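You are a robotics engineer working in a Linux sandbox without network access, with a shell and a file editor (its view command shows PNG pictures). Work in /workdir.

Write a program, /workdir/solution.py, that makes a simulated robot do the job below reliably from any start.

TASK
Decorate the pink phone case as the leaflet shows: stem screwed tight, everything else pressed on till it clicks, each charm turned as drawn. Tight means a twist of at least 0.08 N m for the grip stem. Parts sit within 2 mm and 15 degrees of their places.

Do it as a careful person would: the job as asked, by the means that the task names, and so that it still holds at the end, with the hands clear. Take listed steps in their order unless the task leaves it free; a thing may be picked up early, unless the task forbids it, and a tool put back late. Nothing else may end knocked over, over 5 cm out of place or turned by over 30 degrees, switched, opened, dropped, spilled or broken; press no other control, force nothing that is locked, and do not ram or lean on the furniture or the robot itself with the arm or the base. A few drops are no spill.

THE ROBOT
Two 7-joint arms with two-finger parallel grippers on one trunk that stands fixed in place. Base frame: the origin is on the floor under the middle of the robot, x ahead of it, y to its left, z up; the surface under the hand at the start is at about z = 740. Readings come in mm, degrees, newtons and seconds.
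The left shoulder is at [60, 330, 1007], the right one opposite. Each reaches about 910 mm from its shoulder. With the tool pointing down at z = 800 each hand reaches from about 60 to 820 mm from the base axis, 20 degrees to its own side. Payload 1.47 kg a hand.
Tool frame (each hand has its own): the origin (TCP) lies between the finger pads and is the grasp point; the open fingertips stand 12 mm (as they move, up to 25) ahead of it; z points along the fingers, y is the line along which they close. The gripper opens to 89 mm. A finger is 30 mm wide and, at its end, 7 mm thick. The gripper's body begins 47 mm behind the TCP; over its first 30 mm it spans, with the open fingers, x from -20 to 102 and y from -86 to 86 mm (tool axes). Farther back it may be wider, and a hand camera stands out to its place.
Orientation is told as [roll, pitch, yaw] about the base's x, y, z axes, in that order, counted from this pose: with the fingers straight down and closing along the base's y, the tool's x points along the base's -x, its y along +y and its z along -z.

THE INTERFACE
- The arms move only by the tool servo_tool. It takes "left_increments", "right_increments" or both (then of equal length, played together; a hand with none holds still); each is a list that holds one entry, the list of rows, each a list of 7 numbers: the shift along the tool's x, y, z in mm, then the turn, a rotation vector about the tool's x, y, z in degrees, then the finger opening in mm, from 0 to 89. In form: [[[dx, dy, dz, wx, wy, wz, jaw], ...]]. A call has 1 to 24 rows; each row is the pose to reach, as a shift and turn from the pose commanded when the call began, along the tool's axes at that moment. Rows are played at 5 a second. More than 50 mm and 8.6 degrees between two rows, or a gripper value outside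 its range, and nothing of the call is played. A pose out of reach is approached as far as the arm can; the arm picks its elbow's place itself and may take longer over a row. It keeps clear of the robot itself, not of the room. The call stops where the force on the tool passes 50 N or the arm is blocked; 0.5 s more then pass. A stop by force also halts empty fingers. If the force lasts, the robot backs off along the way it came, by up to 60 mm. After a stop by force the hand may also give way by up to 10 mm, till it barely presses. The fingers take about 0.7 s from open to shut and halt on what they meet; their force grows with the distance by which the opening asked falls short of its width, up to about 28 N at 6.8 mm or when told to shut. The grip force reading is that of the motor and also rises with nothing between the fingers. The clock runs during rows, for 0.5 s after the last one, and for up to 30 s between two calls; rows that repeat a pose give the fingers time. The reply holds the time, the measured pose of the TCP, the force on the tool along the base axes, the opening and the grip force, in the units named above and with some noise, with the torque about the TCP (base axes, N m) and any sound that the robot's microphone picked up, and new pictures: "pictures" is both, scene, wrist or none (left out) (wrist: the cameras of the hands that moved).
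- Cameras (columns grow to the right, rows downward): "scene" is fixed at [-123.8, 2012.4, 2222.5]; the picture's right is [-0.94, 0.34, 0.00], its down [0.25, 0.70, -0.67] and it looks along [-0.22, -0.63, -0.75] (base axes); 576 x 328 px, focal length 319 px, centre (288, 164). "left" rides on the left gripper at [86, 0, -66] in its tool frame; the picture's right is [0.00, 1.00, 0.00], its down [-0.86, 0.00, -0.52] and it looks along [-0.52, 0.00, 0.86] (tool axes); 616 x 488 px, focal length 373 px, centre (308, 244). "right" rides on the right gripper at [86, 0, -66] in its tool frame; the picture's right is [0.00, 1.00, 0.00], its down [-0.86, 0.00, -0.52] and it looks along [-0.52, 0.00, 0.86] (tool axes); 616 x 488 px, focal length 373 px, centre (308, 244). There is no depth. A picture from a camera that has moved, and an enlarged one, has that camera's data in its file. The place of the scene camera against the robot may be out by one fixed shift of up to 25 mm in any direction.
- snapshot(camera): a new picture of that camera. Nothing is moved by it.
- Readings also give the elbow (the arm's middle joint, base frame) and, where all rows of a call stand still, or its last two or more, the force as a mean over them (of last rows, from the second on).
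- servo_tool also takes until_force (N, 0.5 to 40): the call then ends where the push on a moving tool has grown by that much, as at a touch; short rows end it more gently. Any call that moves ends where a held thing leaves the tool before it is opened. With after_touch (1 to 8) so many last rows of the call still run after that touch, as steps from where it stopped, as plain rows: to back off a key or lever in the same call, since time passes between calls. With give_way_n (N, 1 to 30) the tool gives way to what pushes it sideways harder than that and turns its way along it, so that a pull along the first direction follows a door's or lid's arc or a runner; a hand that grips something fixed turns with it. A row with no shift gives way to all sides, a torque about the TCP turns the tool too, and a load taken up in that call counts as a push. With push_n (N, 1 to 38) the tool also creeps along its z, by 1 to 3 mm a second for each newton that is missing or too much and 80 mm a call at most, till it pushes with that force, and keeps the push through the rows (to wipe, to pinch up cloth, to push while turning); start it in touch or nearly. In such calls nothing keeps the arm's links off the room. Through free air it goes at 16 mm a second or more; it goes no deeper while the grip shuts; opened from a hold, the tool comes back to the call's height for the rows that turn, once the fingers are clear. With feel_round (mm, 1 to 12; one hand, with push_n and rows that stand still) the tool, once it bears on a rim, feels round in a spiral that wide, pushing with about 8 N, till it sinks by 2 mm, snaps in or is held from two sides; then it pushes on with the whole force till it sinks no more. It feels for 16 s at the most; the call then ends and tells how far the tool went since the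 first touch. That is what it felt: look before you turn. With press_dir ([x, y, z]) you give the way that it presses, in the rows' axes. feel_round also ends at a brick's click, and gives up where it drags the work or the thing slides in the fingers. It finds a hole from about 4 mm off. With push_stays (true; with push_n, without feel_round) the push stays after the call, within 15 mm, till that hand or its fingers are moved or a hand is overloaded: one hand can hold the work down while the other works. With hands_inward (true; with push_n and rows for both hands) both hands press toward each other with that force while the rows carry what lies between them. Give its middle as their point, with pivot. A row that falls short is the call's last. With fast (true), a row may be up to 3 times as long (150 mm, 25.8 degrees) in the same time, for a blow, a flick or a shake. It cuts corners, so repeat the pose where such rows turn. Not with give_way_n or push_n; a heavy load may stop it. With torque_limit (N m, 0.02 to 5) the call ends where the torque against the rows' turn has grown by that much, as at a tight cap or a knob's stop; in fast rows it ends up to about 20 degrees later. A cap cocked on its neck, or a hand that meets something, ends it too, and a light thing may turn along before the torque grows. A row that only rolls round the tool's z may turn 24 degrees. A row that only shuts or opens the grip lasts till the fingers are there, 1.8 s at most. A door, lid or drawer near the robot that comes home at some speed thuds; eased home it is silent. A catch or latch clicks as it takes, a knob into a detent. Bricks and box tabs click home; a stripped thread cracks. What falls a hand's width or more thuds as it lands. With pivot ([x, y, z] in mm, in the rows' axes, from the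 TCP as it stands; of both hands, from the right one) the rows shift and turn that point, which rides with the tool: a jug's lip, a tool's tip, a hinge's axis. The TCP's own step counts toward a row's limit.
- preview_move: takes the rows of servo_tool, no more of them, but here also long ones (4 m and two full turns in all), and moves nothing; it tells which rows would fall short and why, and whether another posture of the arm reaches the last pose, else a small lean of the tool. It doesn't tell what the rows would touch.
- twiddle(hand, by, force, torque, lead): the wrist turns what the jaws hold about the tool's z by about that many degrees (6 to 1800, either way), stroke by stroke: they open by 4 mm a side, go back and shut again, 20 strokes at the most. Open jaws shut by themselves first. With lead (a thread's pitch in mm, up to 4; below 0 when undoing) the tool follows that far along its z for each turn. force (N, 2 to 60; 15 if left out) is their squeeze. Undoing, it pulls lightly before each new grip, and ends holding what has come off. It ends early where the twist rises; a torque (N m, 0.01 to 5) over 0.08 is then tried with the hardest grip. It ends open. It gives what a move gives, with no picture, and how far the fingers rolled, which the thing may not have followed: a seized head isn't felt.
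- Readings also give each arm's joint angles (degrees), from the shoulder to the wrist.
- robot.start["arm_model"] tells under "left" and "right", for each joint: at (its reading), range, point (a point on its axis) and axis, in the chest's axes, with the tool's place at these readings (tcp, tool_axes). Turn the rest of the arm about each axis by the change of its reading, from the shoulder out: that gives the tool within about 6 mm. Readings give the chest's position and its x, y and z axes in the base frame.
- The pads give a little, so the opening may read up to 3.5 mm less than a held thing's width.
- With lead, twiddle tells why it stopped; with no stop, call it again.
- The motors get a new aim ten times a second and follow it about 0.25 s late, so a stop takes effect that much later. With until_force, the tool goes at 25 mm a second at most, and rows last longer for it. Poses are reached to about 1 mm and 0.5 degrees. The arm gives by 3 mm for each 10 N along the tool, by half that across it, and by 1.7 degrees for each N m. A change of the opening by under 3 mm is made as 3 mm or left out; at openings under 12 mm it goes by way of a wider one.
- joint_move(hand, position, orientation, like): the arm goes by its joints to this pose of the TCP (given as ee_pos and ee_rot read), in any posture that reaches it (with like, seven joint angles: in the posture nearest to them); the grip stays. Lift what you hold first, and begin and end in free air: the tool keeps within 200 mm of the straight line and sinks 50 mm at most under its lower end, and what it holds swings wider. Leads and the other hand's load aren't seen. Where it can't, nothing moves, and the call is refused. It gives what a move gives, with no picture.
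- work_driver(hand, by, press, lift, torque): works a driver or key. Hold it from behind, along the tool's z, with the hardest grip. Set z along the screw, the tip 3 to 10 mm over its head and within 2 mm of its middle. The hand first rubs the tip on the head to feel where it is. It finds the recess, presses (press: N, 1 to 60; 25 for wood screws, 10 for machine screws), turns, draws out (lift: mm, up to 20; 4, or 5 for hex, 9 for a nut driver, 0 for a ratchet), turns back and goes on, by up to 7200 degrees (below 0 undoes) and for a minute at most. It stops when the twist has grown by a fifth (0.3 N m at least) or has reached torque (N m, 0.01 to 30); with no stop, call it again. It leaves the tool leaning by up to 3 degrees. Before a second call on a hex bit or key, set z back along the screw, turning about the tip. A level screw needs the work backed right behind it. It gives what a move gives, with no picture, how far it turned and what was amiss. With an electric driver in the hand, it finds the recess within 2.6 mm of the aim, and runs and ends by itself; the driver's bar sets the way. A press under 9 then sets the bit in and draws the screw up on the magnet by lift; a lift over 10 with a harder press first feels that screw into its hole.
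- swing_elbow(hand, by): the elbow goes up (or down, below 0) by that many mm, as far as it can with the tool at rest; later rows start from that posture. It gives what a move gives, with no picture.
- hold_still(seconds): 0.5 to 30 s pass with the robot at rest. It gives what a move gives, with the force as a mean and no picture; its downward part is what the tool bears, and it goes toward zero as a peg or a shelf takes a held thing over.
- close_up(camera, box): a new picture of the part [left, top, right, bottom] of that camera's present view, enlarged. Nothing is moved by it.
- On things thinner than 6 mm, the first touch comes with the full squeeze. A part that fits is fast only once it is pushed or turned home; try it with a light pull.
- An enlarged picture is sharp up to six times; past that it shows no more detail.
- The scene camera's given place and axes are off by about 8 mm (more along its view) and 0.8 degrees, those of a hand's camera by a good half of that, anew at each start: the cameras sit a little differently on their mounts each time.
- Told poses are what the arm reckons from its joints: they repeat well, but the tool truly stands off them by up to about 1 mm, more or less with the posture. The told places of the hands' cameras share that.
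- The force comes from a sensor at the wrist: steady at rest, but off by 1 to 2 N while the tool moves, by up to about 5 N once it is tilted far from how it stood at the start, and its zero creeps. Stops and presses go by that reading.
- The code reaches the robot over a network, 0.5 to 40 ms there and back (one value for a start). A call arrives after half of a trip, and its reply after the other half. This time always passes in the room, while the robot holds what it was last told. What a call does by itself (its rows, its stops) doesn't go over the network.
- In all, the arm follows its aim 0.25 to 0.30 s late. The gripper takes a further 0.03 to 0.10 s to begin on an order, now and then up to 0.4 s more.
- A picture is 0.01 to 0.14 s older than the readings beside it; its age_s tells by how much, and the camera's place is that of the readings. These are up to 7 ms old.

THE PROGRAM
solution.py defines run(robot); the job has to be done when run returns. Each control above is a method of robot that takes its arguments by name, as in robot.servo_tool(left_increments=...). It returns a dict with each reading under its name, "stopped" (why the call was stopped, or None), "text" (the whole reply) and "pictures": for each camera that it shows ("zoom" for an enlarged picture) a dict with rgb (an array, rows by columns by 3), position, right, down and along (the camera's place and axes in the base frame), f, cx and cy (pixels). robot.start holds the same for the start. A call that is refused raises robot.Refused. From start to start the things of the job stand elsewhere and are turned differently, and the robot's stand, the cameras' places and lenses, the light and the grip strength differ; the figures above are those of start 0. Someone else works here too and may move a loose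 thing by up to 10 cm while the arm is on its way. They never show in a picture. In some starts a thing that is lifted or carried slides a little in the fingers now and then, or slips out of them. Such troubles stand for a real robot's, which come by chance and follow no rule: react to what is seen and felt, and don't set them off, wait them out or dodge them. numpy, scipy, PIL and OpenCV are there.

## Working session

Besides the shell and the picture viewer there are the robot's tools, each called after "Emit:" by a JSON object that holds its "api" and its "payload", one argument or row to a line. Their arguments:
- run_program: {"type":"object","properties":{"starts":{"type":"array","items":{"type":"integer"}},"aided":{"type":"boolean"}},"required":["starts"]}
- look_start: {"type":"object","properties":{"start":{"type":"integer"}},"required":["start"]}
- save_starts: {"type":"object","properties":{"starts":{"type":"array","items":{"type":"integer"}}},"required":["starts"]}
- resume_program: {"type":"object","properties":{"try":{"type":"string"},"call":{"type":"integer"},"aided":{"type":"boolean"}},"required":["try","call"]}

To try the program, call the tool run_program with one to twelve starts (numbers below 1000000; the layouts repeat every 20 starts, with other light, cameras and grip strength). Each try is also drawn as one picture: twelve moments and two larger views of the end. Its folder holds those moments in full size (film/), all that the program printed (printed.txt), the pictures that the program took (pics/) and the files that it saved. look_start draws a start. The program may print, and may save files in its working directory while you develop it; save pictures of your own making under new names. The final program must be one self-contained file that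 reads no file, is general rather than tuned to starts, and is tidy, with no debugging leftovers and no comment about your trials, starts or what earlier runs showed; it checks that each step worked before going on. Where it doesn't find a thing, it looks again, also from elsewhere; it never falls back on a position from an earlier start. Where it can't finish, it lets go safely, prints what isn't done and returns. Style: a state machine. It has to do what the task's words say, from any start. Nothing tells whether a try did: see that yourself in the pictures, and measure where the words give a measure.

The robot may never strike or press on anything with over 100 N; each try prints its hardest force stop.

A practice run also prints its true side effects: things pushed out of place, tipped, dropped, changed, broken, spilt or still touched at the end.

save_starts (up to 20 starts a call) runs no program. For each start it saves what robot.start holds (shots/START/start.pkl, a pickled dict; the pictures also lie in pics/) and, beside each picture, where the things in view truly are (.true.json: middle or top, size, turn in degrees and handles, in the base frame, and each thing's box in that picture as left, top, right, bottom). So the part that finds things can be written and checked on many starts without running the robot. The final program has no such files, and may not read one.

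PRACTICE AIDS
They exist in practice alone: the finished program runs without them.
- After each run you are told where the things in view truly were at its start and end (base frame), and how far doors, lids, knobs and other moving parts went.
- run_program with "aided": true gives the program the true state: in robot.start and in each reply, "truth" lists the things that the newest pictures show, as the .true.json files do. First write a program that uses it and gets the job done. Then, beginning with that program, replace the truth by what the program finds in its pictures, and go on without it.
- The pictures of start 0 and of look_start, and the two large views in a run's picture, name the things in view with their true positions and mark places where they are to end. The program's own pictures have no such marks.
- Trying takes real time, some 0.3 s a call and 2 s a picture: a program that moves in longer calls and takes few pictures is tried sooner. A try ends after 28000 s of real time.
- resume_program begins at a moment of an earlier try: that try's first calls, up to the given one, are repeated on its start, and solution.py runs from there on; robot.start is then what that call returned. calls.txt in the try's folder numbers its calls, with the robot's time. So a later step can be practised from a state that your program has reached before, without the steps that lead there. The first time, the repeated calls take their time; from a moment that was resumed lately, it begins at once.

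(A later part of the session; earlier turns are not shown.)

```bash
cd /workdir && cat src/80_job.py; cat dev/trace.py; cat dev/lib.py
```

```text
# ---------------------------------------------------------------- the job

HOVER = 30.0
TROUBLES_PER_PART = 10
STEM_PITCH = 1.25
STEM_TORQUE = 0.14


class Job:
    """The state machine. Each state is a method that returns the next one; Trouble leads to recover."""

    def __init__(self, robot):
        self.robot, self.latest = robot, dict(robot.start)
        self.hands = [Hand(robot, side, self.latest) for side in ("left", "right")]
        self.parts = leaflet_parts()
        self.bench = self.hand = self.part = self.plan = self.held = None
        self.troubles = 0

    def run(self):
        state = self.survey
        while state:
            try:
                state = state()
            except (Trouble, self.robot.Refused) as trouble:
                print(f"{self.part.name if self.part else 'case'}: {trouble}")
                state = self.recover

    # ---- moving about

    def room(self):
        return Room(self.bench.blocks(without=self.part if self.held else None))

    def go(self, hand, goal):
        """Brings the hand to the goal, clear of all things, after the other hand has made way."""
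        if self.hand not in (None, hand):
            self.park(self.hand)
        self.hand = hand
        way = route(hand, self.room(), goal, [self.held(self.part.shape.corners)] if self.held else [])
        stopped = hand.follow(way) if way else "there is no free way"
        if stopped:
            raise Trouble(stopped)
        hand.settle(goal, 1.5)
        if np.linalg.norm(hand.pose.p - goal.p) > 6:
            raise Trouble("the hand fell short of its goal")

    def park(self, hand):
        hand.jaw = WIDE_OPEN
        self.hand = None
        self.go(hand, Pose(tool_axes(hand.sign * 60), [300, hand.sign * 420, TABLE_HEIGHT + 290]))
        self.hand = None

    def can_stand(self, hand, room, pose):
        return hand.reaches(pose) and room(pose(hand_points(40, WIDE_OPEN))) > 25

    # ---- getting to know the bench

    def survey(self):
        pictures = []
        for x, y, z, lean in ((340, 190, 360, 0), (430, 130, 380, -12), (250, 130, 380, 6), (380, 330, 400, -6)):
            for hand in self.hands:
                hand.move(Pose(tool_axes(0, lean), [x, hand.sign * y, TABLE_HEIGHT + z]))
                pictures.append((hand, hand.look()))
            case = next(filter(None, (spot_case(view) for _, view in pictures)), None)
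            if case and len(pictures) >= 4:
                break
        else:
            raise Trouble("it is nowhere to be seen")
        self.bench = Bench(case, self.parts)
        for hand, view in pictures:
            view.gains = np.float32(white_balance(view, case))
        self.bench.see_leaflets([view for _, view in pictures])
        self.park(self.hands[1])
        for hand in self.hands:
            self.calibrate(hand)
        for hand, view in pictures:
            view.camera, view.gains = view.tool @ hand.mount, np.float32(hand.gains)
        self.bench.see_all([view for _, view in pictures])
        return self.choose

    def calibrate(self, hand):
        """Finds how the hand's camera sits on its mount, from the case's holes seen from several sides."""
        case, sightings, error = self.bench.case, [], None
        for yaw, lean, offset, distance in ((20, 0, (0, -40), 230), (20, 15, (0, 50), 200), (90, 0, (0, 0), 180),
                                            (90, -12, (-30, 0), 230), (160, 0, (0, 0), 220), (160, 15, (-50, 0), 200)):
            pose = hand.viewpoint(case.p + (*offset, 0), tool_axes(hand.sign * yaw, lean), distance)
            poses = (pose.shifted(back * unit((hand.shoulder - pose.p) * [1, 1, 0])) for back in range(0, 120, 10))
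            pose = next((pose for pose in poses if self.can_stand(hand, self.room(), pose)), None)
            if pose:
                self.go(hand, pose)
                view = hand.look()
                holes = spot_holes(view, spot_case(view) or case, 13)
                if len(holes) >= 4:
                    sightings.append((view, holes))
                    hand.mount, case, error = calibrate(sightings, case)
        if len(sightings) < 4 or error > 0.5:
            raise Trouble(f"the {hand.side} camera could not be calibrated")
        hand.case = self.bench.case = case
        hand.gains = np.median([white_balance(view, case) for view, _ in sightings], axis=0)

    def see_case(self, hand, aim):
        """Brings the case's pose up to date from its free holes; those near the aim count most."""
        view, case = hand.look(), hand.case
        holes = spot_holes(view, case, 5, [name for name in HOLES if name not in (part.name for part in self.bench.seated)])
        if holes:
            places = np.array([case(place) for place, _ in holes])
            shifts = view.on_level([pixel for _, pixel in holes], case.p[2]) - places
            spreads = 0.1 + np.linalg.norm(places - aim, axis=1, keepdims=True) / 150

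            def residuals(x):
                return np.r_[((np.cross(UP, places - aim) * math.radians(x[2]) + (x[0], x[1], 0) - shifts) / spreads).ravel(), x[2] / 0.4]

            x = least_squares(residuals, np.zeros(3), loss="soft_l1").x
            hand.case = Pose(spin(x[2]) @ case.R, aim + (x[0], x[1], 0) + spin(x[2]) @ (case.p - aim))
        self.bench.case = hand.case

    # ---- finding a part

    def choose(self):
        self.part = next((part for part in self.parts if part not in self.bench.seated), None)
        self.troubles = 0
        return self.find if self.part else self.finish

    def find(self):
        part, bench = self.part, self.bench
        for attempt in range(4):
            if attempt:
                self.search(attempt)
            for spot in bench.spots[part][:attempt + 1]:
                pose = self.inspect(spot)
                if pose:
                    bench.poses[part], bench.spots[part] = pose, [pose(part.shape.middle)]
                    return self.decide
        raise Trouble("it is nowhere to be seen")

    def search(self, attempt):
        """Takes new pictures of the table, first round the part's last place, then all over."""
        bench, part = self.bench, self.part
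        bench.poses.pop(part, None)
        last = [(spot + (x, y, 0), 0) for spot in bench.spots[part][:1] for x, y in ((-60, -70), (30, 70))]
        grid = [(bench.case.p + (x, y, 0), 0 if attempt == 2 else 70) for y in (280, 0, -280) for x in (-130, 110)]
        views = []
        for point, yaw in last if attempt == 1 and last else grid:
            hand = min(self.hands, key=lambda hand: np.linalg.norm(hand.shoulder - point) - 120 * (hand is self.hand))
            yaw = heading(point - hand.shoulder) + hand.sign * (35 + yaw)
            poses = (hand.viewpoint(point, tool_axes(yaw, lean), 370, -8) for lean in (15, 5, -5, -15, -25))
            pose = next((pose for pose in poses if self.can_stand(hand, self.room(), pose)), None)
            if pose:
                hand.jaw = WIDE_OPEN
                self.go(hand, pose)
                views.append(hand.look())
        bench.spots[part] = bench.likely_spots(views, part)

    def viewpoints(self, spot, avoid):
        """A hand and two poses from which its camera sees the spot from left and right, at a yaw not yet used."""
        room, choices = self.room(), []
        for hand in self.hands:
            for winding in range(30, 331, 20):
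                yaw = heading(spot - hand.shoulder) + winding
                for lean in (6, -6, -18, -30):
                    poses = [hand.viewpoint(spot, tool_axes(yaw, lean), 175, -12, right) for right in (-20, 20)]
                    if all(abs(wrap(yaw - used)) > 55 for used in avoid) and all(self.can_stand(hand, room, pose) for pose in poses):
                        cost = np.linalg.norm(hand.shoulder - spot) - 4 * lean + 0.5 * abs(winding - hand.stretch(hand.pose)[1])
                        choices.append((cost, hand, yaw, sorted(poses, key=lambda pose: np.linalg.norm(pose.p - hand.pose.p))))
                        break
        return min(choices, key=lambda choice: choice[0])[1:] if choices else (None, None, [])

    def inspect(self, spot):
        """The part's pose, if close pictures show it at this spot."""
        part, sights, yaws, fit = self.part, [], [], None
        for _ in range(2):
            hand, yaw, poses = self.viewpoints(spot, yaws)
            yaws.append(yaw)
            for pose in poses:
                hand.jaw = WIDE_OPEN
                self.go(hand, pose)
                sight = Sight(hand.look_at(spot, part.shape.radius + 14), part, spot)
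                if len(sight.blob) < 30 * sight.scale ** 2 and not sights:
                    return None
                if not sights:
                    spot = sight.view.on_level(sight.blob.mean(0), spot[2])
                sights.append(sight)
            fit = locate(part, sights)
            if not poses or not fit or fit.outline < 0.45 or (fit.good and fit.pose.tilt < 50):
                break
        return fit.pose if fit and fit.good else None

    # ---- taking it

    def decide(self):
        part, bench = self.part, self.bench
        source = bench.poses[part]
        if source.tilt < 5:
            source = Pose(swing(source.R[:, 2], UP) @ source.R, source.p)
        room = Room(bench.blocks(without=part))
        pitches = (0,) if part.name == "stem" else (0, -5, 5, -10, 10, -16, 16, -23, 23, -30, 30)
        self.plan = plan_move(self.hands, room, part, source, part.twins(bench.seat(part)), pitches, 14)
        if not self.plan:
            raise Trouble("there is no way to take it")
        return self.pick

    def pick(self):
        part, plan, hand = self.part, self.plan, self.plan.hand
        tool = plan.source @ plan.grip.tool
        hand.jaw = plan.grip.width + 2 * PICK_MARGIN
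        self.go(hand, tool.shifted(-HOVER * tool.R[:, 2]))
        sight = Sight(hand.look_at(plan.source.p, part.shape.radius + 8), part, plan.source.p)
        fit = Fit(part, [sight], plan.source, (plan.source, np.eye(3), (0.5, 0.5, 3, 3, 3, 0.05)))
        if fit.outline < 0.5 or fit.amiss > 0.35:
            raise Trouble("it is no longer where it was")
        tool = Pose(plan.source.R, fit.pose.p) @ plan.grip.tool
        if hand.move(tool, 6, until_force=6):
            raise Trouble("the fingers met something on the way down")
        hand.settle(tool)
        hand.set_jaw(0)
        self.held = hand.pose.inverse @ Pose(plan.source.R, fit.pose.p)
        if abs(hand.gap - plan.grip.width) > 2.0:
            raise Trouble("the fingers did not close on it as planned")
        self.measure_hold(0.05)
        return self.carry

    def measure_hold(self, doubt):
        """Finds how the part sits in the fingers; doubt is how unsure its height is, in mm."""
        part, hand = self.part, self.hand
        tool = hand.pose
        expected = tool @ self.held
        sight = Sight(hand.look_at(expected(part.shape.middle), part.shape.radius + 8), part, expected.p)
        axes = spin(heading(tool.R[:, 1]) - 90)
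        prior = expected, axes, (2, 5, 3, 5, 1, doubt)
        fit = max((Fit(part, [sight], expected.shifted(shift * axes[:, 0]), prior) for shift in (0, -2.5, 2.5, -5, 5)),
                  key=lambda fit: fit.score)
        if fit.outline < 0.4:
            raise Trouble("it is not in the fingers as it should be")
        turned = np.linalg.norm(turn_of(fit.pose.R @ expected.R.T)) > 5
        self.held = tool.inverse @ Pose(fit.pose.R if turned else expected.R, fit.pose.p)

    def carry(self):
        hand = self.hand
        self.bench.poses.pop(self.part, None)
        stopped = hand.move(hand.pose.raised(12), 4)
        if stopped:
            raise Trouble(stopped)
        self.go(hand, (self.plan.target @ self.held.inverse).raised(HOVER + self.part.shape.radius / 2))
        return self.insert

    # ---- fitting it

    def aim(self):
        """The part's seat, turned as planned, and as the hand last saw the case."""
        seat = Pose(self.hand.case.R, self.hand.case(self.part.seat))
        if not self.part.symmetry:
            return Pose(self.plan.target.R, seat.p)
        return max(self.part.twins(seat), key=lambda twin: twin.R[:, 0] @ self.plan.target.R[:, 0])

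    def see_stem(self):
        hand, stem = self.hand, self.parts[0]
        seat = Pose(hand.case.R, hand.case(stem.seat))
        fit = Fit(stem, [Sight(hand.look_at(seat.p + 10 * UP, 26), stem, seat.p)], seat, (seat, np.eye(3), (0.1, 0.1, 1, 3, 3, 0.05)))
        if fit.outline > 0.4:
            hand.case = hand.case.shifted((fit.pose.p - seat.p) * [1, 1, 0])

    def insert(self):
        part, hand = self.part, self.hand
        self.see_stem() if part.name == "disc" else self.see_case(hand, self.aim().p)
        self.measure_hold(0.05)
        for _ in range(3):
            seated = self.aim() @ self.held.inverse
            stopped = hand.move(seated.raised(8), 12, until_force=8)
            hand.settle(seated.raised(8))
            stopped = stopped or hand.move(seated.raised(-3), 1.2, until_force=3.5)
            if hand.gap < self.plan.grip.width - 3:
                raise Trouble("it slipped out of the fingers")
            if part.name == "stem":
                return self.screw
            if self.press(24 if part.name != "disc" else 30):
                return self.release
            self.held = hand.pose.inverse @ (hand.pose @ self.held).raised(self.aim().p[2] + 4 - (hand.pose @ self.held).p[2])
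            self.measure_hold(0.05)
            hand.move(hand.pose.raised(5), 3)
        raise Trouble("it would not click home")

    def press(self, force):
        """Pushes straight down, against the arm's outward give. Tells whether a click was heard."""
        hand = self.hand
        way = 0.5 * unit((hand.shoulder - hand.pose.p) * [1, 1, 0]) - UP
        hand.move(hand.pose.shifted((0.3 * force + 6) * way), 1.1, until_force=force)
        return "snap" in self.latest["text"]

    def screw(self):
        hand = self.hand
        axis = self.held.p
        for _ in range(2):
            rows = [((0, 0, 0), (0, 0, 8 * k), 0) for k in range(1, 13)]
            hand.play(rows, push_n=5, pivot=axis.tolist())
        centre = hand.pose(axis)
        hand.set_jaw(self.plan.grip.width + 8)
        self.held = None
        centred = Pose(hand.pose.R, [*centre[:2], hand.pose.p[2]])
        hand.settle(centred)
        for _ in range(6):
            reply = hand.note(self.robot.twiddle(hand=hand.side, by=360, force=20, torque=STEM_TORQUE, lead=STEM_PITCH))
            if "torque asked for" in reply["text"]:
                return self.release
        raise Trouble("it does not get tight")

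    def release(self):
        hand = self.hand
        hand.set_jaw(max(self.plan.grip.width + 2 * RELEASE_MARGIN, hand.gap))
        self.held = None
        hand.move(hand.pose.shifted(-20 * hand.pose.R[:, 2]).raised(20), 12)
        return self.check

    def check(self):
        part, hand = self.part, self.hand
        hand.set_jaw(WIDE_OPEN)
        self.see_case(hand, self.aim().p)
        seat = self.aim()
        sight = Sight(hand.look_at(seat.p, part.shape.radius + 10), part, seat.p)
        fit = max((Fit(part, [sight], seat.raised(z), (seat, np.eye(3), (1, 1, 10, 0.1, 0.1, 5))) for z in (0, 3)), key=lambda fit: fit.score)
        self.bench.seated.append(part)
        return self.choose

    # ---- endings

    def recover(self):
        self.troubles += 1
        hand = self.hand
        if hand:
            hand.set_jaw(min(hand.gap + 8, WIDE_OPEN))
            self.held = None
            hand.move(hand.pose.raised(50), 12)
        if self.troubles > TROUBLES_PER_PART:
            return self.finish
        return self.find if self.part else self.survey

    def finish(self):
        if self.hand:
            self.park(self.hand)
        left = [part.name for part in self.parts if not self.bench or part not in self.bench.seated]
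        print("Not done: " + ", ".join(left) if left else "The case is decorated.")
        return None


def run(robot):
    Job(robot).run()


# ---- dev tracing
import pickle,time,traceback,builtins
np.set_printoptions(suppress=True,linewidth=200,precision=2)
_LOG=open('trace.txt','w'); _J=[None]; _T={}; _N=[0]; _DATA=[]
def L(*a): builtins.print('%6.1f'%(_J[0].latest['t'] if _J[0] else 0),*a,file=_LOG,flush=True)
def print(*a): L('PRINT',*a); builtins.print(*a)
def _tn(n): return {'stem':'grip stem','guard':'camera guard','disc':'grip disc'}.get(n,n+' charm')
_note=Hand.note
def note(self,r):
    _note(self,r); _N[0]+=1
    t=r.get('truth')
    if t:
        if isinstance(t,dict): t=t['things']
        _T.update({x['name']:x for x in t})
    if not r.get('pictures'):
        tx=r['text']; h=[l.strip()[:90] for l in tx.split('\n') if 'heard' in l or 'roll' in l or 'felt' in l]
        L('   #%d'%_N[0],self.side[0],self.pose.p,'w%.0f'%self.stretch(self.pose)[1],'F',self.force,'gap',self.gap,(r.get('stopped') or '')[:70],*h)
    return r
Hand.note=note
_fit=Fit.__init__; _FITS=[]
def fit_init(self,part,sights,*a,**k): _fit(self,part,sights,*a,**k); self.sights=sights; self.part=part; _FITS.append(self)
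Fit.__init__=fit_init
def _show(tag):
    if not _FITS: return
    F=max((f for f in _FITS if f.sights[-1] is _FITS[-1].sights[-1]),key=lambda f:f.score); _FITS.clear(); part=F.part; t=_T.get(_tn(part.name))
    e=''
    if t: e='err %s T%d'%(min((P(part.shape.middle)-t['centre'] for P in part.twins(F.pose,360)),key=np.linalg.norm).round(1),t['tilt'])
    L(' fit',tag,F.pose.p,'tilt %.1f yaw %.1f score %.0f out %.2f amiss %.2f'%(F.pose.tilt,heading(F.pose.R[:,0]),F.score,F.outline,F.amiss),e)
    ims=[]
    for s,k in zip(F.sights,F.slack):
        im=np.clip(s.view.rgb*1.4,0,255).astype(np.uint8); P=F.pose.shifted(k)
        pts,ac,ln,outer=part.shape.visible(P.inverse(s.view.camera.p))
        for u,o in zip(s.view.project(P(pts)),outer): cv2.circle(im,tuple(int(x*16) for x in u),30,(0,255,0) if o else (255,0,255),-1,16,4)
        cv2.putText(im,'%d %s %s'%(_N[0],part.name,tag),(5,30),0,0.9,(255,255,255),2); ims.append(im)
    cv2.imwrite('f%03d_%s_%s.jpg'%(_N[0],part.name,tag),np.hstack(ims)[...,::-1])
def _wrap(name,state):
    f=getattr(Job,name)
    def g(self,*a,**k):
        _J[0]=self; t0=time.process_time()
        if state: L('==',name,self.part.name if self.part else '')
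        if name=='measure_hold': _show('pre'); h0=self.held
        if name in('see_case','see_stem'): c0=self.hand.case
        try: r=f(self,*a,**k)
        except Trouble: raise
        except Exception: L(traceback.format_exc()); raise
        finally:
            if name in('inspect','measure_hold','see_stem','check','pick') or state: _show(name)
        if name=='measure_hold': L(' held',self.held.p,'moved',self.held.p-h0.p,'turn',turn_of(self.held.R@h0.R.T))
        if name in('see_case','see_stem'): L(' case',self.hand.case.p,'moved',self.hand.case(self.part.seat)-c0(self.part.seat),'yaw %.2f'%heading(self.hand.case.R[:,0]))
        if name=='calibrate': L(' mount',a[0].mount.p-CAMERA_MOUNT.p,'case',a[0].case.p)
        if name=='decide' and self.plan: p=self.plan; L(' plan',p.hand.side,p.grip.args,'w %.1f'%p.grip.width,'pick',np.array(p.hand.stretch(p.source@p.grip.tool)).round(),'put',np.array(p.hand.stretch(p.target@p.grip.tool)).round(),'cpu %.1f'%(time.process_time()-t0))
        if name=='check' and _tn(self.part.name) in _T: L(' TRUTH',_T[_tn(self.part.name)],'seat',self.aim().p)
        return r
    setattr(Job,name,g)
for _n in 'survey find decide pick carry insert screw release check recover finish tamp set_down topple flip put_aside'.split():
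    if hasattr(Job,_n): _wrap(_n,True)
for _n in 'inspect measure_hold see_case see_stem calibrate'.split():
    if hasattr(Job,_n): _wrap(_n,False)
_grip=Grip.__init__
def grip_init(self,part,*a): _grip(self,part,*a); self.args=a
Grip.__init__=grip_init
_press=Job.press
def press(self,*a,**k):
    if self.held: L(' contact height %.2f'%((self.hand.pose@self.held).p[2]-self.aim().p[2]),'lateral',((self.hand.pose@self.held).p-self.aim().p)[:2])
    r=_press(self,*a,**k)
    if self.held: L(' pressed',r,'height %.2f'%((self.hand.pose@self.held).p[2]-self.aim().p[2]),'lateral',((self.hand.pose@self.held).p-self.aim().p)[:2])
    return r
Job.press=press
import pickle,glob,time,sys
for _f in sorted(glob.glob('/workdir/src/*.py')): exec(compile(open(_f).read(),_f,'exec'))
np.set_printoptions(suppress=True,linewidth=200,precision=2)
def V(d,mount=CAMERA_MOUNT): return View(d,Pose(d['R'],d['p']),mount)
def mont(ims,cols,w=308):
    ims=[cv2.resize(i,(w,int(w*488/616)),interpolation=cv2.INTER_AREA) for i in ims]
    while len(ims)%cols: ims.append(ims[0]*0)
    return np.vstack([np.hstack(ims[i:i+cols]) for i in range(0,len(ims),cols)])
def save(im,name='a'): cv2.imwrite(f'/workdir/tmp/{name}.png',np.ascontiguousarray(im[...,::-1]))
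PARTS={p.name:p for p in leaflet_parts()}
TN={'stem':'grip stem','guard':'camera guard','disc':'grip disc'}
tn=lambda n: TN.get(n,n+' charm')
def overlay(view,part,pose,txt='',im=None):
    im=np.clip(view.rgb*1.3,0,255).astype(np.uint8) if im is None else im
    if pose is not None:
        pts,ac,ln,outer=part.shape.visible(pose.inverse(view.camera.p))
        for u,o in zip(view.project(pose(pts)),outer): cv2.circle(im,tuple(int(x*16) for x in u),36,(0,255,0) if o else (255,0,255),-1,16,4)
    cv2.putText(im,txt,(5,30),0,0.9,(255,255,255),2); return im
```

```bash
cd /workdir && ls runs | tail -20; ls runs/016_start1 | head -80 | tr '\n' ' '; grep -v '   #' runs/016_start1/trace.txt | cut -c1-190 | sed -n 1,400p | awk '/== find heart/{f=1} f' | head -90
```

```text
011_start7
012_start7
013_start7
014_start18
014_start19
014_start22
014_start24
014_start29
014_start3
014_start36
014_start8
015_start26
015_start30
015_start33
015_start34
015_start37
015_start7
016_start1
016_start2
017_start2
calls.txt f041_stem_inspect.jpg f051_stem_pre.jpg f052_stem_measure_hold.jpg f056_stem_measure_hold.jpg f071_stem_check.jpg f077_guard_inspect.jpg f087_guard_pre.jpg f088_guard_measure_hold.jpg f092_guard_measure_hold.jpg f103_guard_check.jpg f107_round_inspect.jpg f114_round_pre.jpg f115_round_measure_hold.jpg f122_round_inspect.jpg f129_round_pre.jpg f130_round_measure_hold.jpg f134_round_measure_hold.jpg f145_round_check.jpg f149_star_inspect.jpg f156_star_pre.jpg f157_star_measure_hold.jpg f161_star_measure_hold.jpg f172_star_check.jpg f179_heart_inspect.jpg f186_heart_pre.jpg f187_heart_measure_hold.jpg f191_heart_measure_hold.jpg f196_heart_measure_hold.jpg f203_heart_measure_hold.jpg f211_heart_measure_hold.jpg f226_heart_inspect.jpg f234_heart_pre.jpg f235_heart_measure_hold.jpg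 f240_heart_measure_hold.jpg f251_heart_check.jpg f255_square_inspect.jpg f263_square_pre.jpg f264_square_measure_hold.jpg f268_square_measure_hold.jpg f277_square_check.jpg f283_triangle_inspect.jpg f291_triangle_pre.jpg f292_triangle_measure_hold.jpg f299_triangle_measure_hold.jpg f310_triangle_check.jpg f322_hexagon_inspect.jpg f329_hexagon_pre.jpg f330_hexagon_measure_hold.jpg f334_hexagon_measure_hold.jpg f345_hexagon_check.jpg f352_diamond_inspect.jpg f360_diamond_pre.jpg f361_diamond_measure_hold.jpg f365_diamond_measure_hold.jpg f376_diamond_check.jpg f380_disc_inspect.jpg f385_disc_pre.jpg f386_disc_measure_hold.jpg f389_stem_see_stem.jpg f390_disc_measure_hold.jpg f397_disc_measure_hold.jpg f405_disc_measure_hold.jpg f413_disc_measure_hold.jpg f428_disc_inspect.jpg f450_disc_inspect.jpg f457_disc_pre.jpg f458_disc_measure_hold.jpg f461_stem_see_stem.jpg f462_disc_measure_hold.jpg f473_disc_check.jpg film film.png pics printed.txt solution.py trace.txt  321.9 == find heart
 339.5  fit inspect [ 522.44 -130.93  752.04] tilt 0.4 yaw -49.7 score 116 out 0.88 amiss 0.01 err [-0.5 -0.9 -0. ] T0
 339.5 == decide heart
 339.5  plan right (90, 0, 0, 1.5) w 16.7 pick [428. 287.] put [510. 227.] cpu 0.0
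 339.5 == pick heart
 349.0  fit pre [ 522.66 -131.01  752.04] tilt 0.2 yaw -49.8 score 56 out 0.94 amiss 0.04 err [ 0.7  0.  -0. ] T0
 349.0  fit measure_hold [ 522.41 -131.8   752.04] tilt 1.7 yaw -47.0 score 36 out 0.72 amiss 0.02 err [ 0.4 -0.8 -0. ] T0
 349.0  held [ 0.07 -0.05 27.66] moved [-0.44 -0.7   0.  ] turn [-0.  0.  0.]
 349.0 == carry heart
 353.5 == insert heart
 353.5  case [538.34  70.28 768.86] moved [-0.91  0.64  0.  ] yaw -90.02
 353.5  fit measure_hold [486.62  70.52 807.04] tilt 0.6 yaw -89.3 score 37 out 0.78 amiss 0.01 err [-0.3 -0.5 -0. ] T0
 353.5  held [ 0.17 -0.33 27.66] moved [ 0.1  -0.28  0.  ] turn [ 0.  0. -0.]
 358.4  contact height 3.68 lateral [ 0.84 -0.19]
 362.0  pressed False height 0.78 lateral [-0.92 -0.75]
 362.0  fit measure_hold [485.25  72.54 772.86] tilt 3.9 yaw -87.2 score 11 out 0.57 amiss 0.04 err [-0.7  2.4  2.8] T1
 362.0  held [ 3.2  -0.47 24.49] moved [ 2.99 -0.16  0.05] turn [-0. -0.  0.]
 367.2  contact height 7.87 lateral [-0.67  1.17]
 370.8  pressed False height 4.32 lateral [-1.09  0.71]
 370.8  fit measure_hold [485.23  70.97 772.86] tilt 5.3 yaw -88.3 score 19 out 0.57 amiss 0.03 err [-0.7  1.8  2.8] T2
 370.8  held [ 3.15 -0.5  24.81] moved [-0.04 -0.02  0.  ] turn [ 0.  0. -0.]
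 377.7  contact height 7.52 lateral [-0.61 -0.34]
 381.2  pressed False height 4.35 lateral [-1.32 -0.13]
 381.2  fit measure_hold [484.89  71.49 772.86] tilt 5.7 yaw -89.0 score 14 out 0.56 amiss 0.03 err [-1.1  2.3  2.8] T2
 381.2  held [ 4.47 -0.62 25.18] moved [ 1.32 -0.12  0.01] turn [-0.19  5.23 -0.96]
 382.5 PRINT heart: it would not click home
 382.5 == recover heart
 386.1 == find heart
 409.0  fit inspect [486.54  69.77 768.6 ] tilt 0.2 yaw -90.2 score 35 out 0.94 amiss 0.00 err [ 0.6 -0.2 -0.4] T0
 409.0 == decide heart
 409.0  plan left (90, 0, 0, 1.5) w 16.7 pick [425. 301.] put [425. 301.] cpu 0.0
 409.0 == pick heart
 425.5  fit pre [486.26  69.05 768.6 ] tilt 0.0 yaw -89.8 score 58 out 0.95 amiss 0.00 err [ 0.3 -1.  -0.4] T0
 425.5  fit measure_hold [485.94  68.63 768.6 ] tilt 1.1 yaw -89.9 score 25 out 0.73 amiss 0.12 err [ 0.  -1.3 -0.5] T0
 425.5  held [-0.37 -0.17 27.5 ] moved [-0.42 -0.32  0.01] turn [-0. -0.  0.]
 425.5 == carry heart
 429.8 == insert heart
 429.8  case [538.86  69.61 769.12] moved [ 0.64 -0.95  0.  ] yaw -89.86
 429.8  fit measure_hold [485.29  71.14 806.19] tilt 4.7 yaw -89.5 score 36 out 0.84 amiss 0.02 err [-0.5  0.1  0.1] T9
 429.8  held [ 0.64 -0.72 27.51] moved [ 1.01 -0.55  0.01] turn [-0.  0.  0.]
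 437.1  contact height 2.38 lateral [0.23 0.45]
 440.6  pressed True height -0.74 lateral [-0.78  0.91]
 440.6 == release heart
 444.2 == check heart
 446.0  case [538.5   69.9  769.12] moved [-0.36  0.3   0.  ] yaw -89.87
 446.0  fit check [486.24  69.74 770.44] tilt 2.1 yaw -90.2 score 50 out 0.86 amiss 0.01 err [ 0.2 -0.3  0.4] T0
 446.0  TRUTH {'name': 'heart charm', 'centre': [486.0, 70.0, 772.0], 'size': [18.0, 17.0, 12.0], 'yaw': -92.0, 'tilt': 0, 'foot_top_z': [767.0, 778.0]} seat [486.5   69.78 769.12]
 446.0 == find square
 450.1  fit inspect [498.18 219.42 751.23] tilt 1.1 yaw 29.9 score 128 out 0.95 amiss 0.00 err [ 0.2 -0.6 -0.8] T0
 450.1 == decide square
 450.1  plan left (0, 0, -3, 0.8) w 14.8 pick [378. 134.] put [455. 123.] cpu 0.0
 450.1 == pick square
 464.3  fit pre [497.69 220.46 751.24] tilt 0.2 yaw -150.2 score 55 out 0.96 amiss 0.00 err [-0.3  0.5 -0.8] T0
 464.3  fit measure_hold [497.41 220.33 751.23] tilt 1.6 yaw -148.1 score 37 out 0.81 amiss 0.04 err [-0.6  0.4 -0.8] T0
 464.3  held [-3.2   0.34 28.55] moved [-0.03  0.31  0.01] turn [ 0.  0. -0.]
 464.3 == carry square
 468.6 == insert square
 468.6  case [538.54  70.04 769.12] moved [0.06 0.11 0.  ] yaw -89.83
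 468.6  fit measure_hold [504.69  44.48 803.94] tilt 0.5 yaw -179.4 score 15 out 0.80 amiss 0.05 err [-0.3  0.5 -1.1] T0
 468.6  held [-3.33  0.24 28.56] moved [-0.13 -0.1   0.01] turn [0. 0. 0.]
 474.2  contact height 0.30 lateral [0.13 0.24]
 477.7  pressed True height -1.02 lateral [-0.27  0.35]
 477.7 == release square
 481.1 == check square
 482.9  case [538.65  70.04 769.12] moved [0.03 0.11 0.  ] yaw -90.02
 482.9  fit check [504.55  45.09 770.15] tilt 0.7 yaw 163.1 score 49 out 0.88 amiss 0.02 err [0.5 0.1 0.1] T0
 482.9  TRUTH {'name': 'square charm', 'centre': [504.0, 45.0, 772.0], 'size': [15.0, 15.0, 12.0], 'yaw': -107.0, 'tilt': 0, 'foot_top_z': [767.0, 778.0]} seat [504.64  45.05 769.12]
 482.9 == find triangle
 496.6  fit inspect [ 573.03 -130.3   752.2 ] tilt 1.4 yaw 4.9 score 106 out 0.78 amiss 0.00 err [ 0.5 -0.5  0.1] T0
 496.6 == decide triangle
 496.6  plan right (270, 0, -3, 1.5) w 16.4 pick [479. 163.] put [544. 166.] cpu 0.0
 496.6 == pick triangle
 510.0  fit pre [ 572.97 -130.35  752.2 ] tilt 0.1 yaw 5.0 score 48 out 0.90 amiss 0.02 err [ 0.4 -0.5  0.2] T0
 510.0  fit measure_hold [ 572.8  -130.37  752.2 ] tilt 2.2 yaw 5.8 score 21 out 0.75 amiss 0.01 err [ 0.2 -0.5  0.2] T0
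 510.0  held [-3.57  2.37 28.17] moved [-0.17  0.01  0.  ] turn [-0.  0.  0.]
 510.0 == carry triangle
 517.7 == insert triangle
 517.7  case [538.45  70.29 768.86] moved [0.11 0.01 0.  ] yaw -90.02
 517.7  fit measure_hold [506.56  93.36 805.58] tilt 1.3 yaw 29.7 score 10 out 0.66 amiss 0.15 err [ 0.3 -0.7 -0.5] T0
 517.7  held [-3.79  2.73 28.16] moved [-0.21  0.36 -0.01] turn [-0.  0.  0.]
 525.2  contact height 1.63 lateral [ 1.48 -1.57]
 528.8  pressed True height 0.26 lateral [ 0.83 -1.67]
 528.8 == release triangle
 532.2 == check triangle
 534.0  case [539.19  68.95 768.86] moved [ 0.73 -1.36  0.  ] yaw -90.00
 534.0  fit check [505.24  93.85 768.91] tilt 0.5 yaw 30.1 score 46 out 0.88 amiss 0.00 err [-0.  -0.2 -0.2] T0
 534.0  TRUTH {'name': 'triangle charm', 'centre': [508.0, 94.0, 771.0], 'size': [18.0, 16.0, 12.0], 'yaw': -90.0, 'tilt': 0, 'foot_top_z': [765.0, 777.0]} seat [505.19  93.95 768.86]
 534.0 == find hexagon
 535.7 Traceback (most recent call last):
  File "solution.py", line 1313, in g
```

```bash
cd /workdir && cat dev/p11.py; ls runs/017*; head -c 3000 runs/017*/printed.txt
```

```text
def run(robot):
    np.set_printoptions(suppress=True,linewidth=200,precision=1)
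    latest=dict(robot.start); H=Hand(robot,'left',latest); out=open('log.txt','w')
    def P(*a): print(*a,file=out,flush=True)
    for goal in ([484,70,830],[600,200,830]):
        G=Pose(tool_axes(90),goal); H.move(G); P('arrive',H.pose.p-G.p,H.read('joint angles'))
        C=np.zeros(3); R=G.R
        def go(d,n=2,steps=1,**o):
            nonlocal C
            d=np.array(d,float); C=C+d
            H.play([(R.T@d*(k+1)/steps,(0,0,0),89) for k in range(steps)]+[(R.T@d,(0,0,0),89)]*(n-1),**o); return H.pose.p-G.p-C
        P('zero',*[go([0,0,0]) for _ in range(4)])
        H.note(robot.hold_still(seconds=2)); P('hold',H.pose.p-G.p-C)
        P('x.3',*[go([.3,0,0]) for _ in range(8)])
        P('-x.3',*[go([-.3,0,0]) for _ in range(8)])
        P('y.3 long',*[go([0,.3,0],8) for _ in range(6)])
        P('z-1',*[go([0,0,-1]) for _ in range(8)])
        P('z+-8',*[go([0,0,8*(-1)**k],2,4) for k in range(8)])
        P('z+-8 long',*[go([0,0,8*(-1)**k],10,4) for k in range(6)])
        P('z+-8 until',*[go([0,0,8*(-1)**k],2,4,until_force=10) for k in range(6)])
        P(H.read('joint angles'))
    P(latest['text'])
calls.txt
film
film.png
log.txt
pics
printed.txt
solution.py
```

```bash
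cd /workdir && awk '/== insert heart/{f=1} /== find heart/&&f{exit} f' runs/016_start1/trace.txt | cut -c1-170; cat runs/017_start2/log.txt | cut -c1-400
```

```text
 353.5 == insert heart
 353.5  case [538.34  70.28 768.86] moved [-0.91  0.64  0.  ] yaw -90.02
 353.5  fit measure_hold [486.62  70.52 807.04] tilt 0.6 yaw -89.3 score 37 out 0.78 amiss 0.01 err [-0.3 -0.5 -0. ] T0
 353.5  held [ 0.17 -0.33 27.66] moved [ 0.1  -0.28  0.  ] turn [ 0.  0. -0.]
 355.6    #192 r [486.3  70.1 804.7] w227 F [ 0.1 -0.9 -0.4] gap 16.4 
 356.6    #193 r [486.9  70.  804.5] w227 F [ 0.3 -0.5  0. ] gap 16.4 
 358.4    #194 r [487.7  69.9 800.2] w227 F [ 0.2 -0.5  0. ] gap 16.4 stopped in row 7 (right hand): the force on the tool changed by as muc
 358.4  contact height 3.68 lateral [ 0.84 -0.19]
 362.0    #195 r [485.6  69.  797.3] w227 F [ 2.2 -0.2 14.1] gap 16.4 
 362.0  pressed False height 0.78 lateral [-0.92 -0.75]
 362.0  fit measure_hold [485.25  72.54 772.86] tilt 3.9 yaw -87.2 score 11 out 0.57 amiss 0.04 err [-0.7  2.4  2.8] T1
 362.0  held [ 3.2  -0.47 24.49] moved [ 2.99 -0.16  0.05] turn [-0. -0.  0.]
 363.3    #197 r [486.   68.1 796.7] w227 F [6.1 4.6 4.6] gap 16.4  heard: snap
 364.3    #198 r [486.2  68.3 796.7] w227 F [1.3 0.5 0.4] gap 16.4 stopped in row 2 (right hand): the force on the tool changed by as muc
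 365.3    #199 r [486.5  68.4 799.9] w227 F [ 2.7  4.4 -3.6] gap 16.4 
 366.3    #200 r [486.3  68.2 801. ] w227 F [ 2.5  7.  -5.7] gap 16.4 
 367.2    #201 r [486.2  68.1 801.2] w227 F [ 2.8  8.4 -5.6] gap 16.4 
 367.2  contact height 7.87 lateral [-0.67  1.17]
 370.8    #202 r [485.4  67.3 797.6] w227 F [ 6.6 11.6  5.1] gap 16.4 
 370.8  pressed False height 4.32 lateral [-1.09  0.71]
 370.8  fit measure_hold [485.23  70.97 772.86] tilt 5.3 yaw -88.3 score 19 out 0.57 amiss 0.03 err [-0.7  1.8  2.8] T2
 370.8  held [ 3.15 -0.5  24.81] moved [-0.04 -0.02  0.  ] turn [ 0.  0. -0.]
 372.1    #204 r [485.4  67.2 797.7] w227 F [ 9.  15.7 -2.8] gap 16.4 
 373.1    #205 r [486.1  67.3 798.8] w227 F [ 9.6 17.4 -8.5] gap 16.4 
 374.1    #206 r [485.9  66.9 800.1] w227 F [  8.7  15.9 -10.1] gap 16.4 
 375.0    #207 r [486.3  66.7 800.9] w227 F [  7.2  16.4 -10.6] gap 16.4 
 376.0    #208 r [486.3  67.  801.7] w227 F [ 5.4 15.9 -9.6] gap 16.4 
 377.7    #209 r [486.4  66.9 801.2] w227 F [ 0.9  0.5 -1.1] gap 16.4 stopped in row 6 (right hand): the force on the tool changed by as muc
 377.7  contact height 7.52 lateral [-0.61 -0.34]
 381.2    #210 r [485.3  66.8 798. ] w227 F [ 4.6  4.  10.1] gap 16.4 
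 381.2  pressed False height 4.35 lateral [-1.32 -0.13]
 381.2  fit measure_hold [484.89  71.49 772.86] tilt 5.7 yaw -89.0 score 14 out 0.56 amiss 0.03 err [-1.1  2.3  2.8] T2
 381.2  held [ 4.47 -0.62 25.18] moved [ 1.32 -0.12  0.01] turn [-0.19  5.23 -0.96]
 382.5    #212 r [485.3  66.8 797.9] w227 F [6.4 7.2 3.4] gap 16.4 
 382.5 PRINT heart: it would not click home
 382.5 == recover heart
 384.3    #213 r [485.4  66.9 798. ] w227 F [ 0.1 -0.4  0.1] gap 24.4 
 386.1    #214 r [481.5  62.6 843.6] w227 F [ 0.1 -0.6 -0.1] gap 24.4 
arrive [-0.2  0.2 -0.7] [45.0, 16.4, -14.0, 121.1, 6.1, 43.0, -62.7]
zero [-0.2  0.1 -0.6] [-0.2  0.1 -0.6] [-0.2  0.1 -0.6] [-0.2  0.1 -0.6]
hold [-0.2  0.1 -0.5]
x.3 [-0.5  0.1 -0.6] [-0.1 -0.5 -0.5] [-0.4 -0.5 -0.5] [ 0.2  0.3 -0.4] [-0.2  0.3 -0.4] [-0.5  0.3 -0.3] [-0.2 -0.5 -0.6] [-0.6 -0.5 -0.6]
-x.3 [-0.3 -0.5 -0.6] [ 0.  -0.5 -0.6] [-0.2  0.1 -0.3] [ 0.1  0.1 -0.3] [ 0.4  0.1 -0.3] [ 0.  -0.6 -0.4] [ 0.4 -0.6 -0.5] [-0.2  0.2 -0.6]
y.3 long [-0.2 -0.1 -0.7] [-0.2 -0.4 -0.7] [-0.2 -0.7 -0.7] [-0.2  0.3 -0.5] [-0.2  0.  -0.5] [-0.2 -0.3 -0.5]
z-1 [-0.1 -0.2 -0.7] [ 0.1 -0.4  0.1] [-0.2 -0.2  0.5] [-0.4 -0.2  0.5] [-0.3 -0.2  0.3] [-0.4 -0.3  0.3] [-0.4  0.1  0.2] [-0.2  0.1  0.2]
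z+-8 [ 0.  -0.2  0. ] [-0.3 -0.  -0.1] [-0.3  0.3 -0.2] [-0.2 -0.2 -0.6] [-0.1 -0.   0.1] [-0.4  0.1 -0.2] [-0.3 -0.1  0.2] [-0.3 -0.2 -0.2]
z+-8 long [-0.3 -0.1 -0.3] [-0.2 -0.2 -0.5] [-0.7 -0.3  0.3] [-0.4 -0.1  0.3] [-0.2 -0.4  0. ] [ 0.  -0.3 -0.1]
z+-8 until [ 0.  -0.2 -0.2] [-0.2  0.1 -0.6] [-0.6 -0.   0.1] [-0.6  0.1 -0.4] [-0.1 -0.1 -0.4] [-0.2 -0.4 -0.1]
[45.8, 17.2, -14.9, 121.5, 6.9, 41.9, -63.5]
arrive [0.6 0.8 0.9] [29.1, 26.5, -17.3, 106.5, 9.9, 48.5, -83.3]
zero [0.3 0.5 0.8] [0.3 0.5 0.8] [0.3 0.5 0.8] [0.3 0.5 0.8]
hold [0.3 0.5 0.8]
x.3 [-0.   0.5  0.8] [ 0.3 -0.1  0.9] [-0.  -0.1  1. ] [-0.3 -0.1  1. ] [0.  0.6 0.7] [ 0.6 -0.3  0.7] [ 0.4 -0.2  0.8] [-0.  -0.2  0.7]
-x.3 [ 0.4 -0.2  0.7] [ 0.6 -0.2  0.7] [ 0.9 -0.2  0.7] [ 0.5 -0.2  0.6] [ 0.8 -0.2  0.6] [0.6 0.1 0.6] [1.  0.1 0.6] [-0.5  0.2  0.6]
y.3 long [-0.4 -0.2  0.6] [0.3 0.3 0.7] [0.3 0.  0.6] [ 0.3 -0.3  0.6] [-0.3  0.1  0.5] [0.3 0.3 0.7]
z-1 [0.3 0.4 0.6] [0.1 0.4 0.5] [0.3 0.3 0.1] [0.  0.5 0.4] [0.1 0.5 0.3] [0.2 0.5 0.2] [0.2 0.2 0.3] [0.3 0.6 0.3]
z+-8 [0.6 0.  0.3] [0.1 0.2 0.3] [0.6 0.1 1.1] [0.3 0.2 0.8] [0.5 0.2 0.5] [0.2 0.2 0.9] [0.3 0.4 0.2] [0.2 0.1 0.4]
z+-8 long [0.3 0.4 0.6] [0.4 0.1 0.3] [ 0.4 -0.1  0.3] [ 0.3 -0.2  0.5] [0.1 0.  0.4] [ 0.3 -0.1  0.7]
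z+-8 until [ 0.4 -0.4  0.1] [ 0.1 -0.4  0.5] [ 0.3 -0.4  0.6] [ 0.  -0.2  0.5] [ 0.  -0.4  0.4] [0.5 0.  0.4]
[29.0, 27.3, -17.3, 106.8, 10.3, 47.4, -83.6]
t: 168.6
left_ee_pos: [600.5, 201.8, 822.4]
left_ee_rot: [-0.1, -0.2, 89.8]
left_contact_force: [-0.4, -0.1, 0.1]
left_wrist_torque: [0.02, -0.05, 0.0]
left_finger_gap: 88.8
left_grip_force: 0.0
left_joint angles: [29.0, 27.3, -17.3, 106.8, 10.3, 47.4, -83.6]
left_elbow: [224.0, 257.0, 1244.0]
right_ee_pos: [373.0, -119.6, 1067.7]
right_ee_rot: [0.0, 0.0, 0.0]
right_contact_force: [0.0, 0.2, 0.4]
right_wrist_torque: [-0.01, 0.0, 0.0]
right_finger_gap: 88.8
right_grip_force: 0.1
right_joint angles: [62.4, -21.8, -23.3, 120.1, -8.6, 80.3, -137.9]
right_elbow: [48.9, -397.0, 1296.9]
left joints allow a turn about the tool's z of: [100.0, -290.0]
chest position: [0.0, -0.0, 1007.0]
chest axes: [[1.0, 0.0, 0.0], [0.0, 1.0, 0.0], [0.0, 0.0, 1.0]]
```

```bash
cd /workdir && ls dev; grep -l feel_round dev/*; grep -rhoE "[^.:]*commanded[^.]*\." runs/*/printed.txt runs/*/log.txt 2>/dev/null | sort | uniq -c | sort -rn | head; grep -rhE "felt|feel|spiral" runs/*/printed.txt runs/*/log.txt 2>/dev/null | cut -c1-420 | head -12
```

```text
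base.py
collect.py
drop.py
lib.py
p1.py
p10.py
p11.py
p2.py
p3.py
p4.py
p5.py
p6.py
p7.py
p8.py
p9.py
trace.py
dev/p9.py
      5  the force on the tool changed by as much as was asked; the commanded pose now lies on the row's line, as far along as the tool got ["right joints allow a turn about the tool's z of: [340.
      2  the force on the tool changed by as much as was asked; the commanded pose now lies on the row's line, as far along as the tool got ["right joints allow a turn about the tool's z of: [360.
   feel t 226.1 xy [0.4 0. ] above seat -3.4 [-0.7, -0.7, 6.5] ['the left tool went since the first touch: [-0.1, 0.0, 0.0]']
```

```bash
cd /workdir && sed -n 186,200p runs/016_start1/calls.txt | cut -c1-260; grep -rhE "stopped" runs/0*/printed.txt runs/0*/log.txt 2>/dev/null | sed -E 's/[0-9.]+/N/g' | cut -c1-400 | sort | uniq -c | sort -rn | head -8
```

```text
186 349.0 s servo_tool
187 349.0 s close_up
188 350.5 s servo_tool
189 353.5 s servo_tool
190 353.5 s snapshot
191 353.5 s close_up
192 355.6 s servo_tool
193 356.6 s servo_tool
194 358.4 s servo_tool
195 362.0 s servo_tool
196 362.0 s close_up
197 363.3 s servo_tool
198 364.3 s servo_tool
199 365.3 s servo_tool
200 366.3 s servo_tool
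      2 touch N t N [N, -N, N] [N, N, N] F [N, N, N] T [-N, N, N] gap N N stop stopped in row N (right hand): the force on the tool changed by as much as was asked; the commanded pose now lies on the row's line, as far along as the tool got ["right joints allow a turn about the tool's z of: [N, -N]", "stopped in row N (right hand): the force on the tool changed by as much as was asked; the commanded pose 
      1 {'stopped': None, 'text': 'every row is in reach', 'every row is in reach': '', 'pictures': {}}
      1 twiddle t N [N, N, N] [-N, -N, N] F [N, -N, -N] T [N, N, N] gap N N ['fingers rolled: N', 'strokes: N', 'stopped: the twist at the wrist rose to the torque asked for']
      1 touch t N [N, N, N] [-N, N, -N] F [N, -N, N] T [N, N, N] gap N N ["stopped in row N (right hand): the force on the tool changed by as much as was asked; the commanded pose now lies on the row's line, as far along as the tool got"]
      1 touch N t N [N, -N, N] [N, N, N] F [N, N, N] T [-N, N, N] gap N N stop stopped in row N (right hand): the force on the tool changed by as much as was asked; the commanded pose now lies on the row's line, as far along as the tool got ["right joints allow a turn about the tool's z of: [N, N]", "stopped in row N (right hand): the force on the tool changed by as much as was asked; the commanded pose n
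      1 touch N t N [N, -N, N] [N, N, N] F [N, N, N] T [-N, N, -N] gap N N stop stopped in row N (right hand): the force on the tool changed by as much as was asked; the commanded pose now lies on the row's line, as far along as the tool got ["right joints allow a turn about the tool's z of: [N, -N]", "stopped in row N (right hand): the force on the tool changed by as much as was asked; the commanded pose
      1 touch N t N [N, -N, N] [N, N, N] F [N, N, N] T [-N, -N, N] gap N N stop stopped in row N (right hand): the force on the tool changed by as much as was asked; the commanded pose now lies on the row's line, as far along as the tool got ["right joints allow a turn about the tool's z of: [N, N]", "stopped in row N (right hand): the force on the tool changed by as much as was asked; the commanded pose 
      1 touch N t N [N, -N, N] [N, N, N] F [-N, N, N] T [N, -N, N] gap N N stop stopped in row N (right hand): the force on the tool changed by as much as was asked; the commanded pose now lies on the row's line, as far along as the tool got ["right joints allow a turn about the tool's z of: [N, -N]", "stopped in row N (right hand): the force on the tool changed by as much as was asked; the commanded pose
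```

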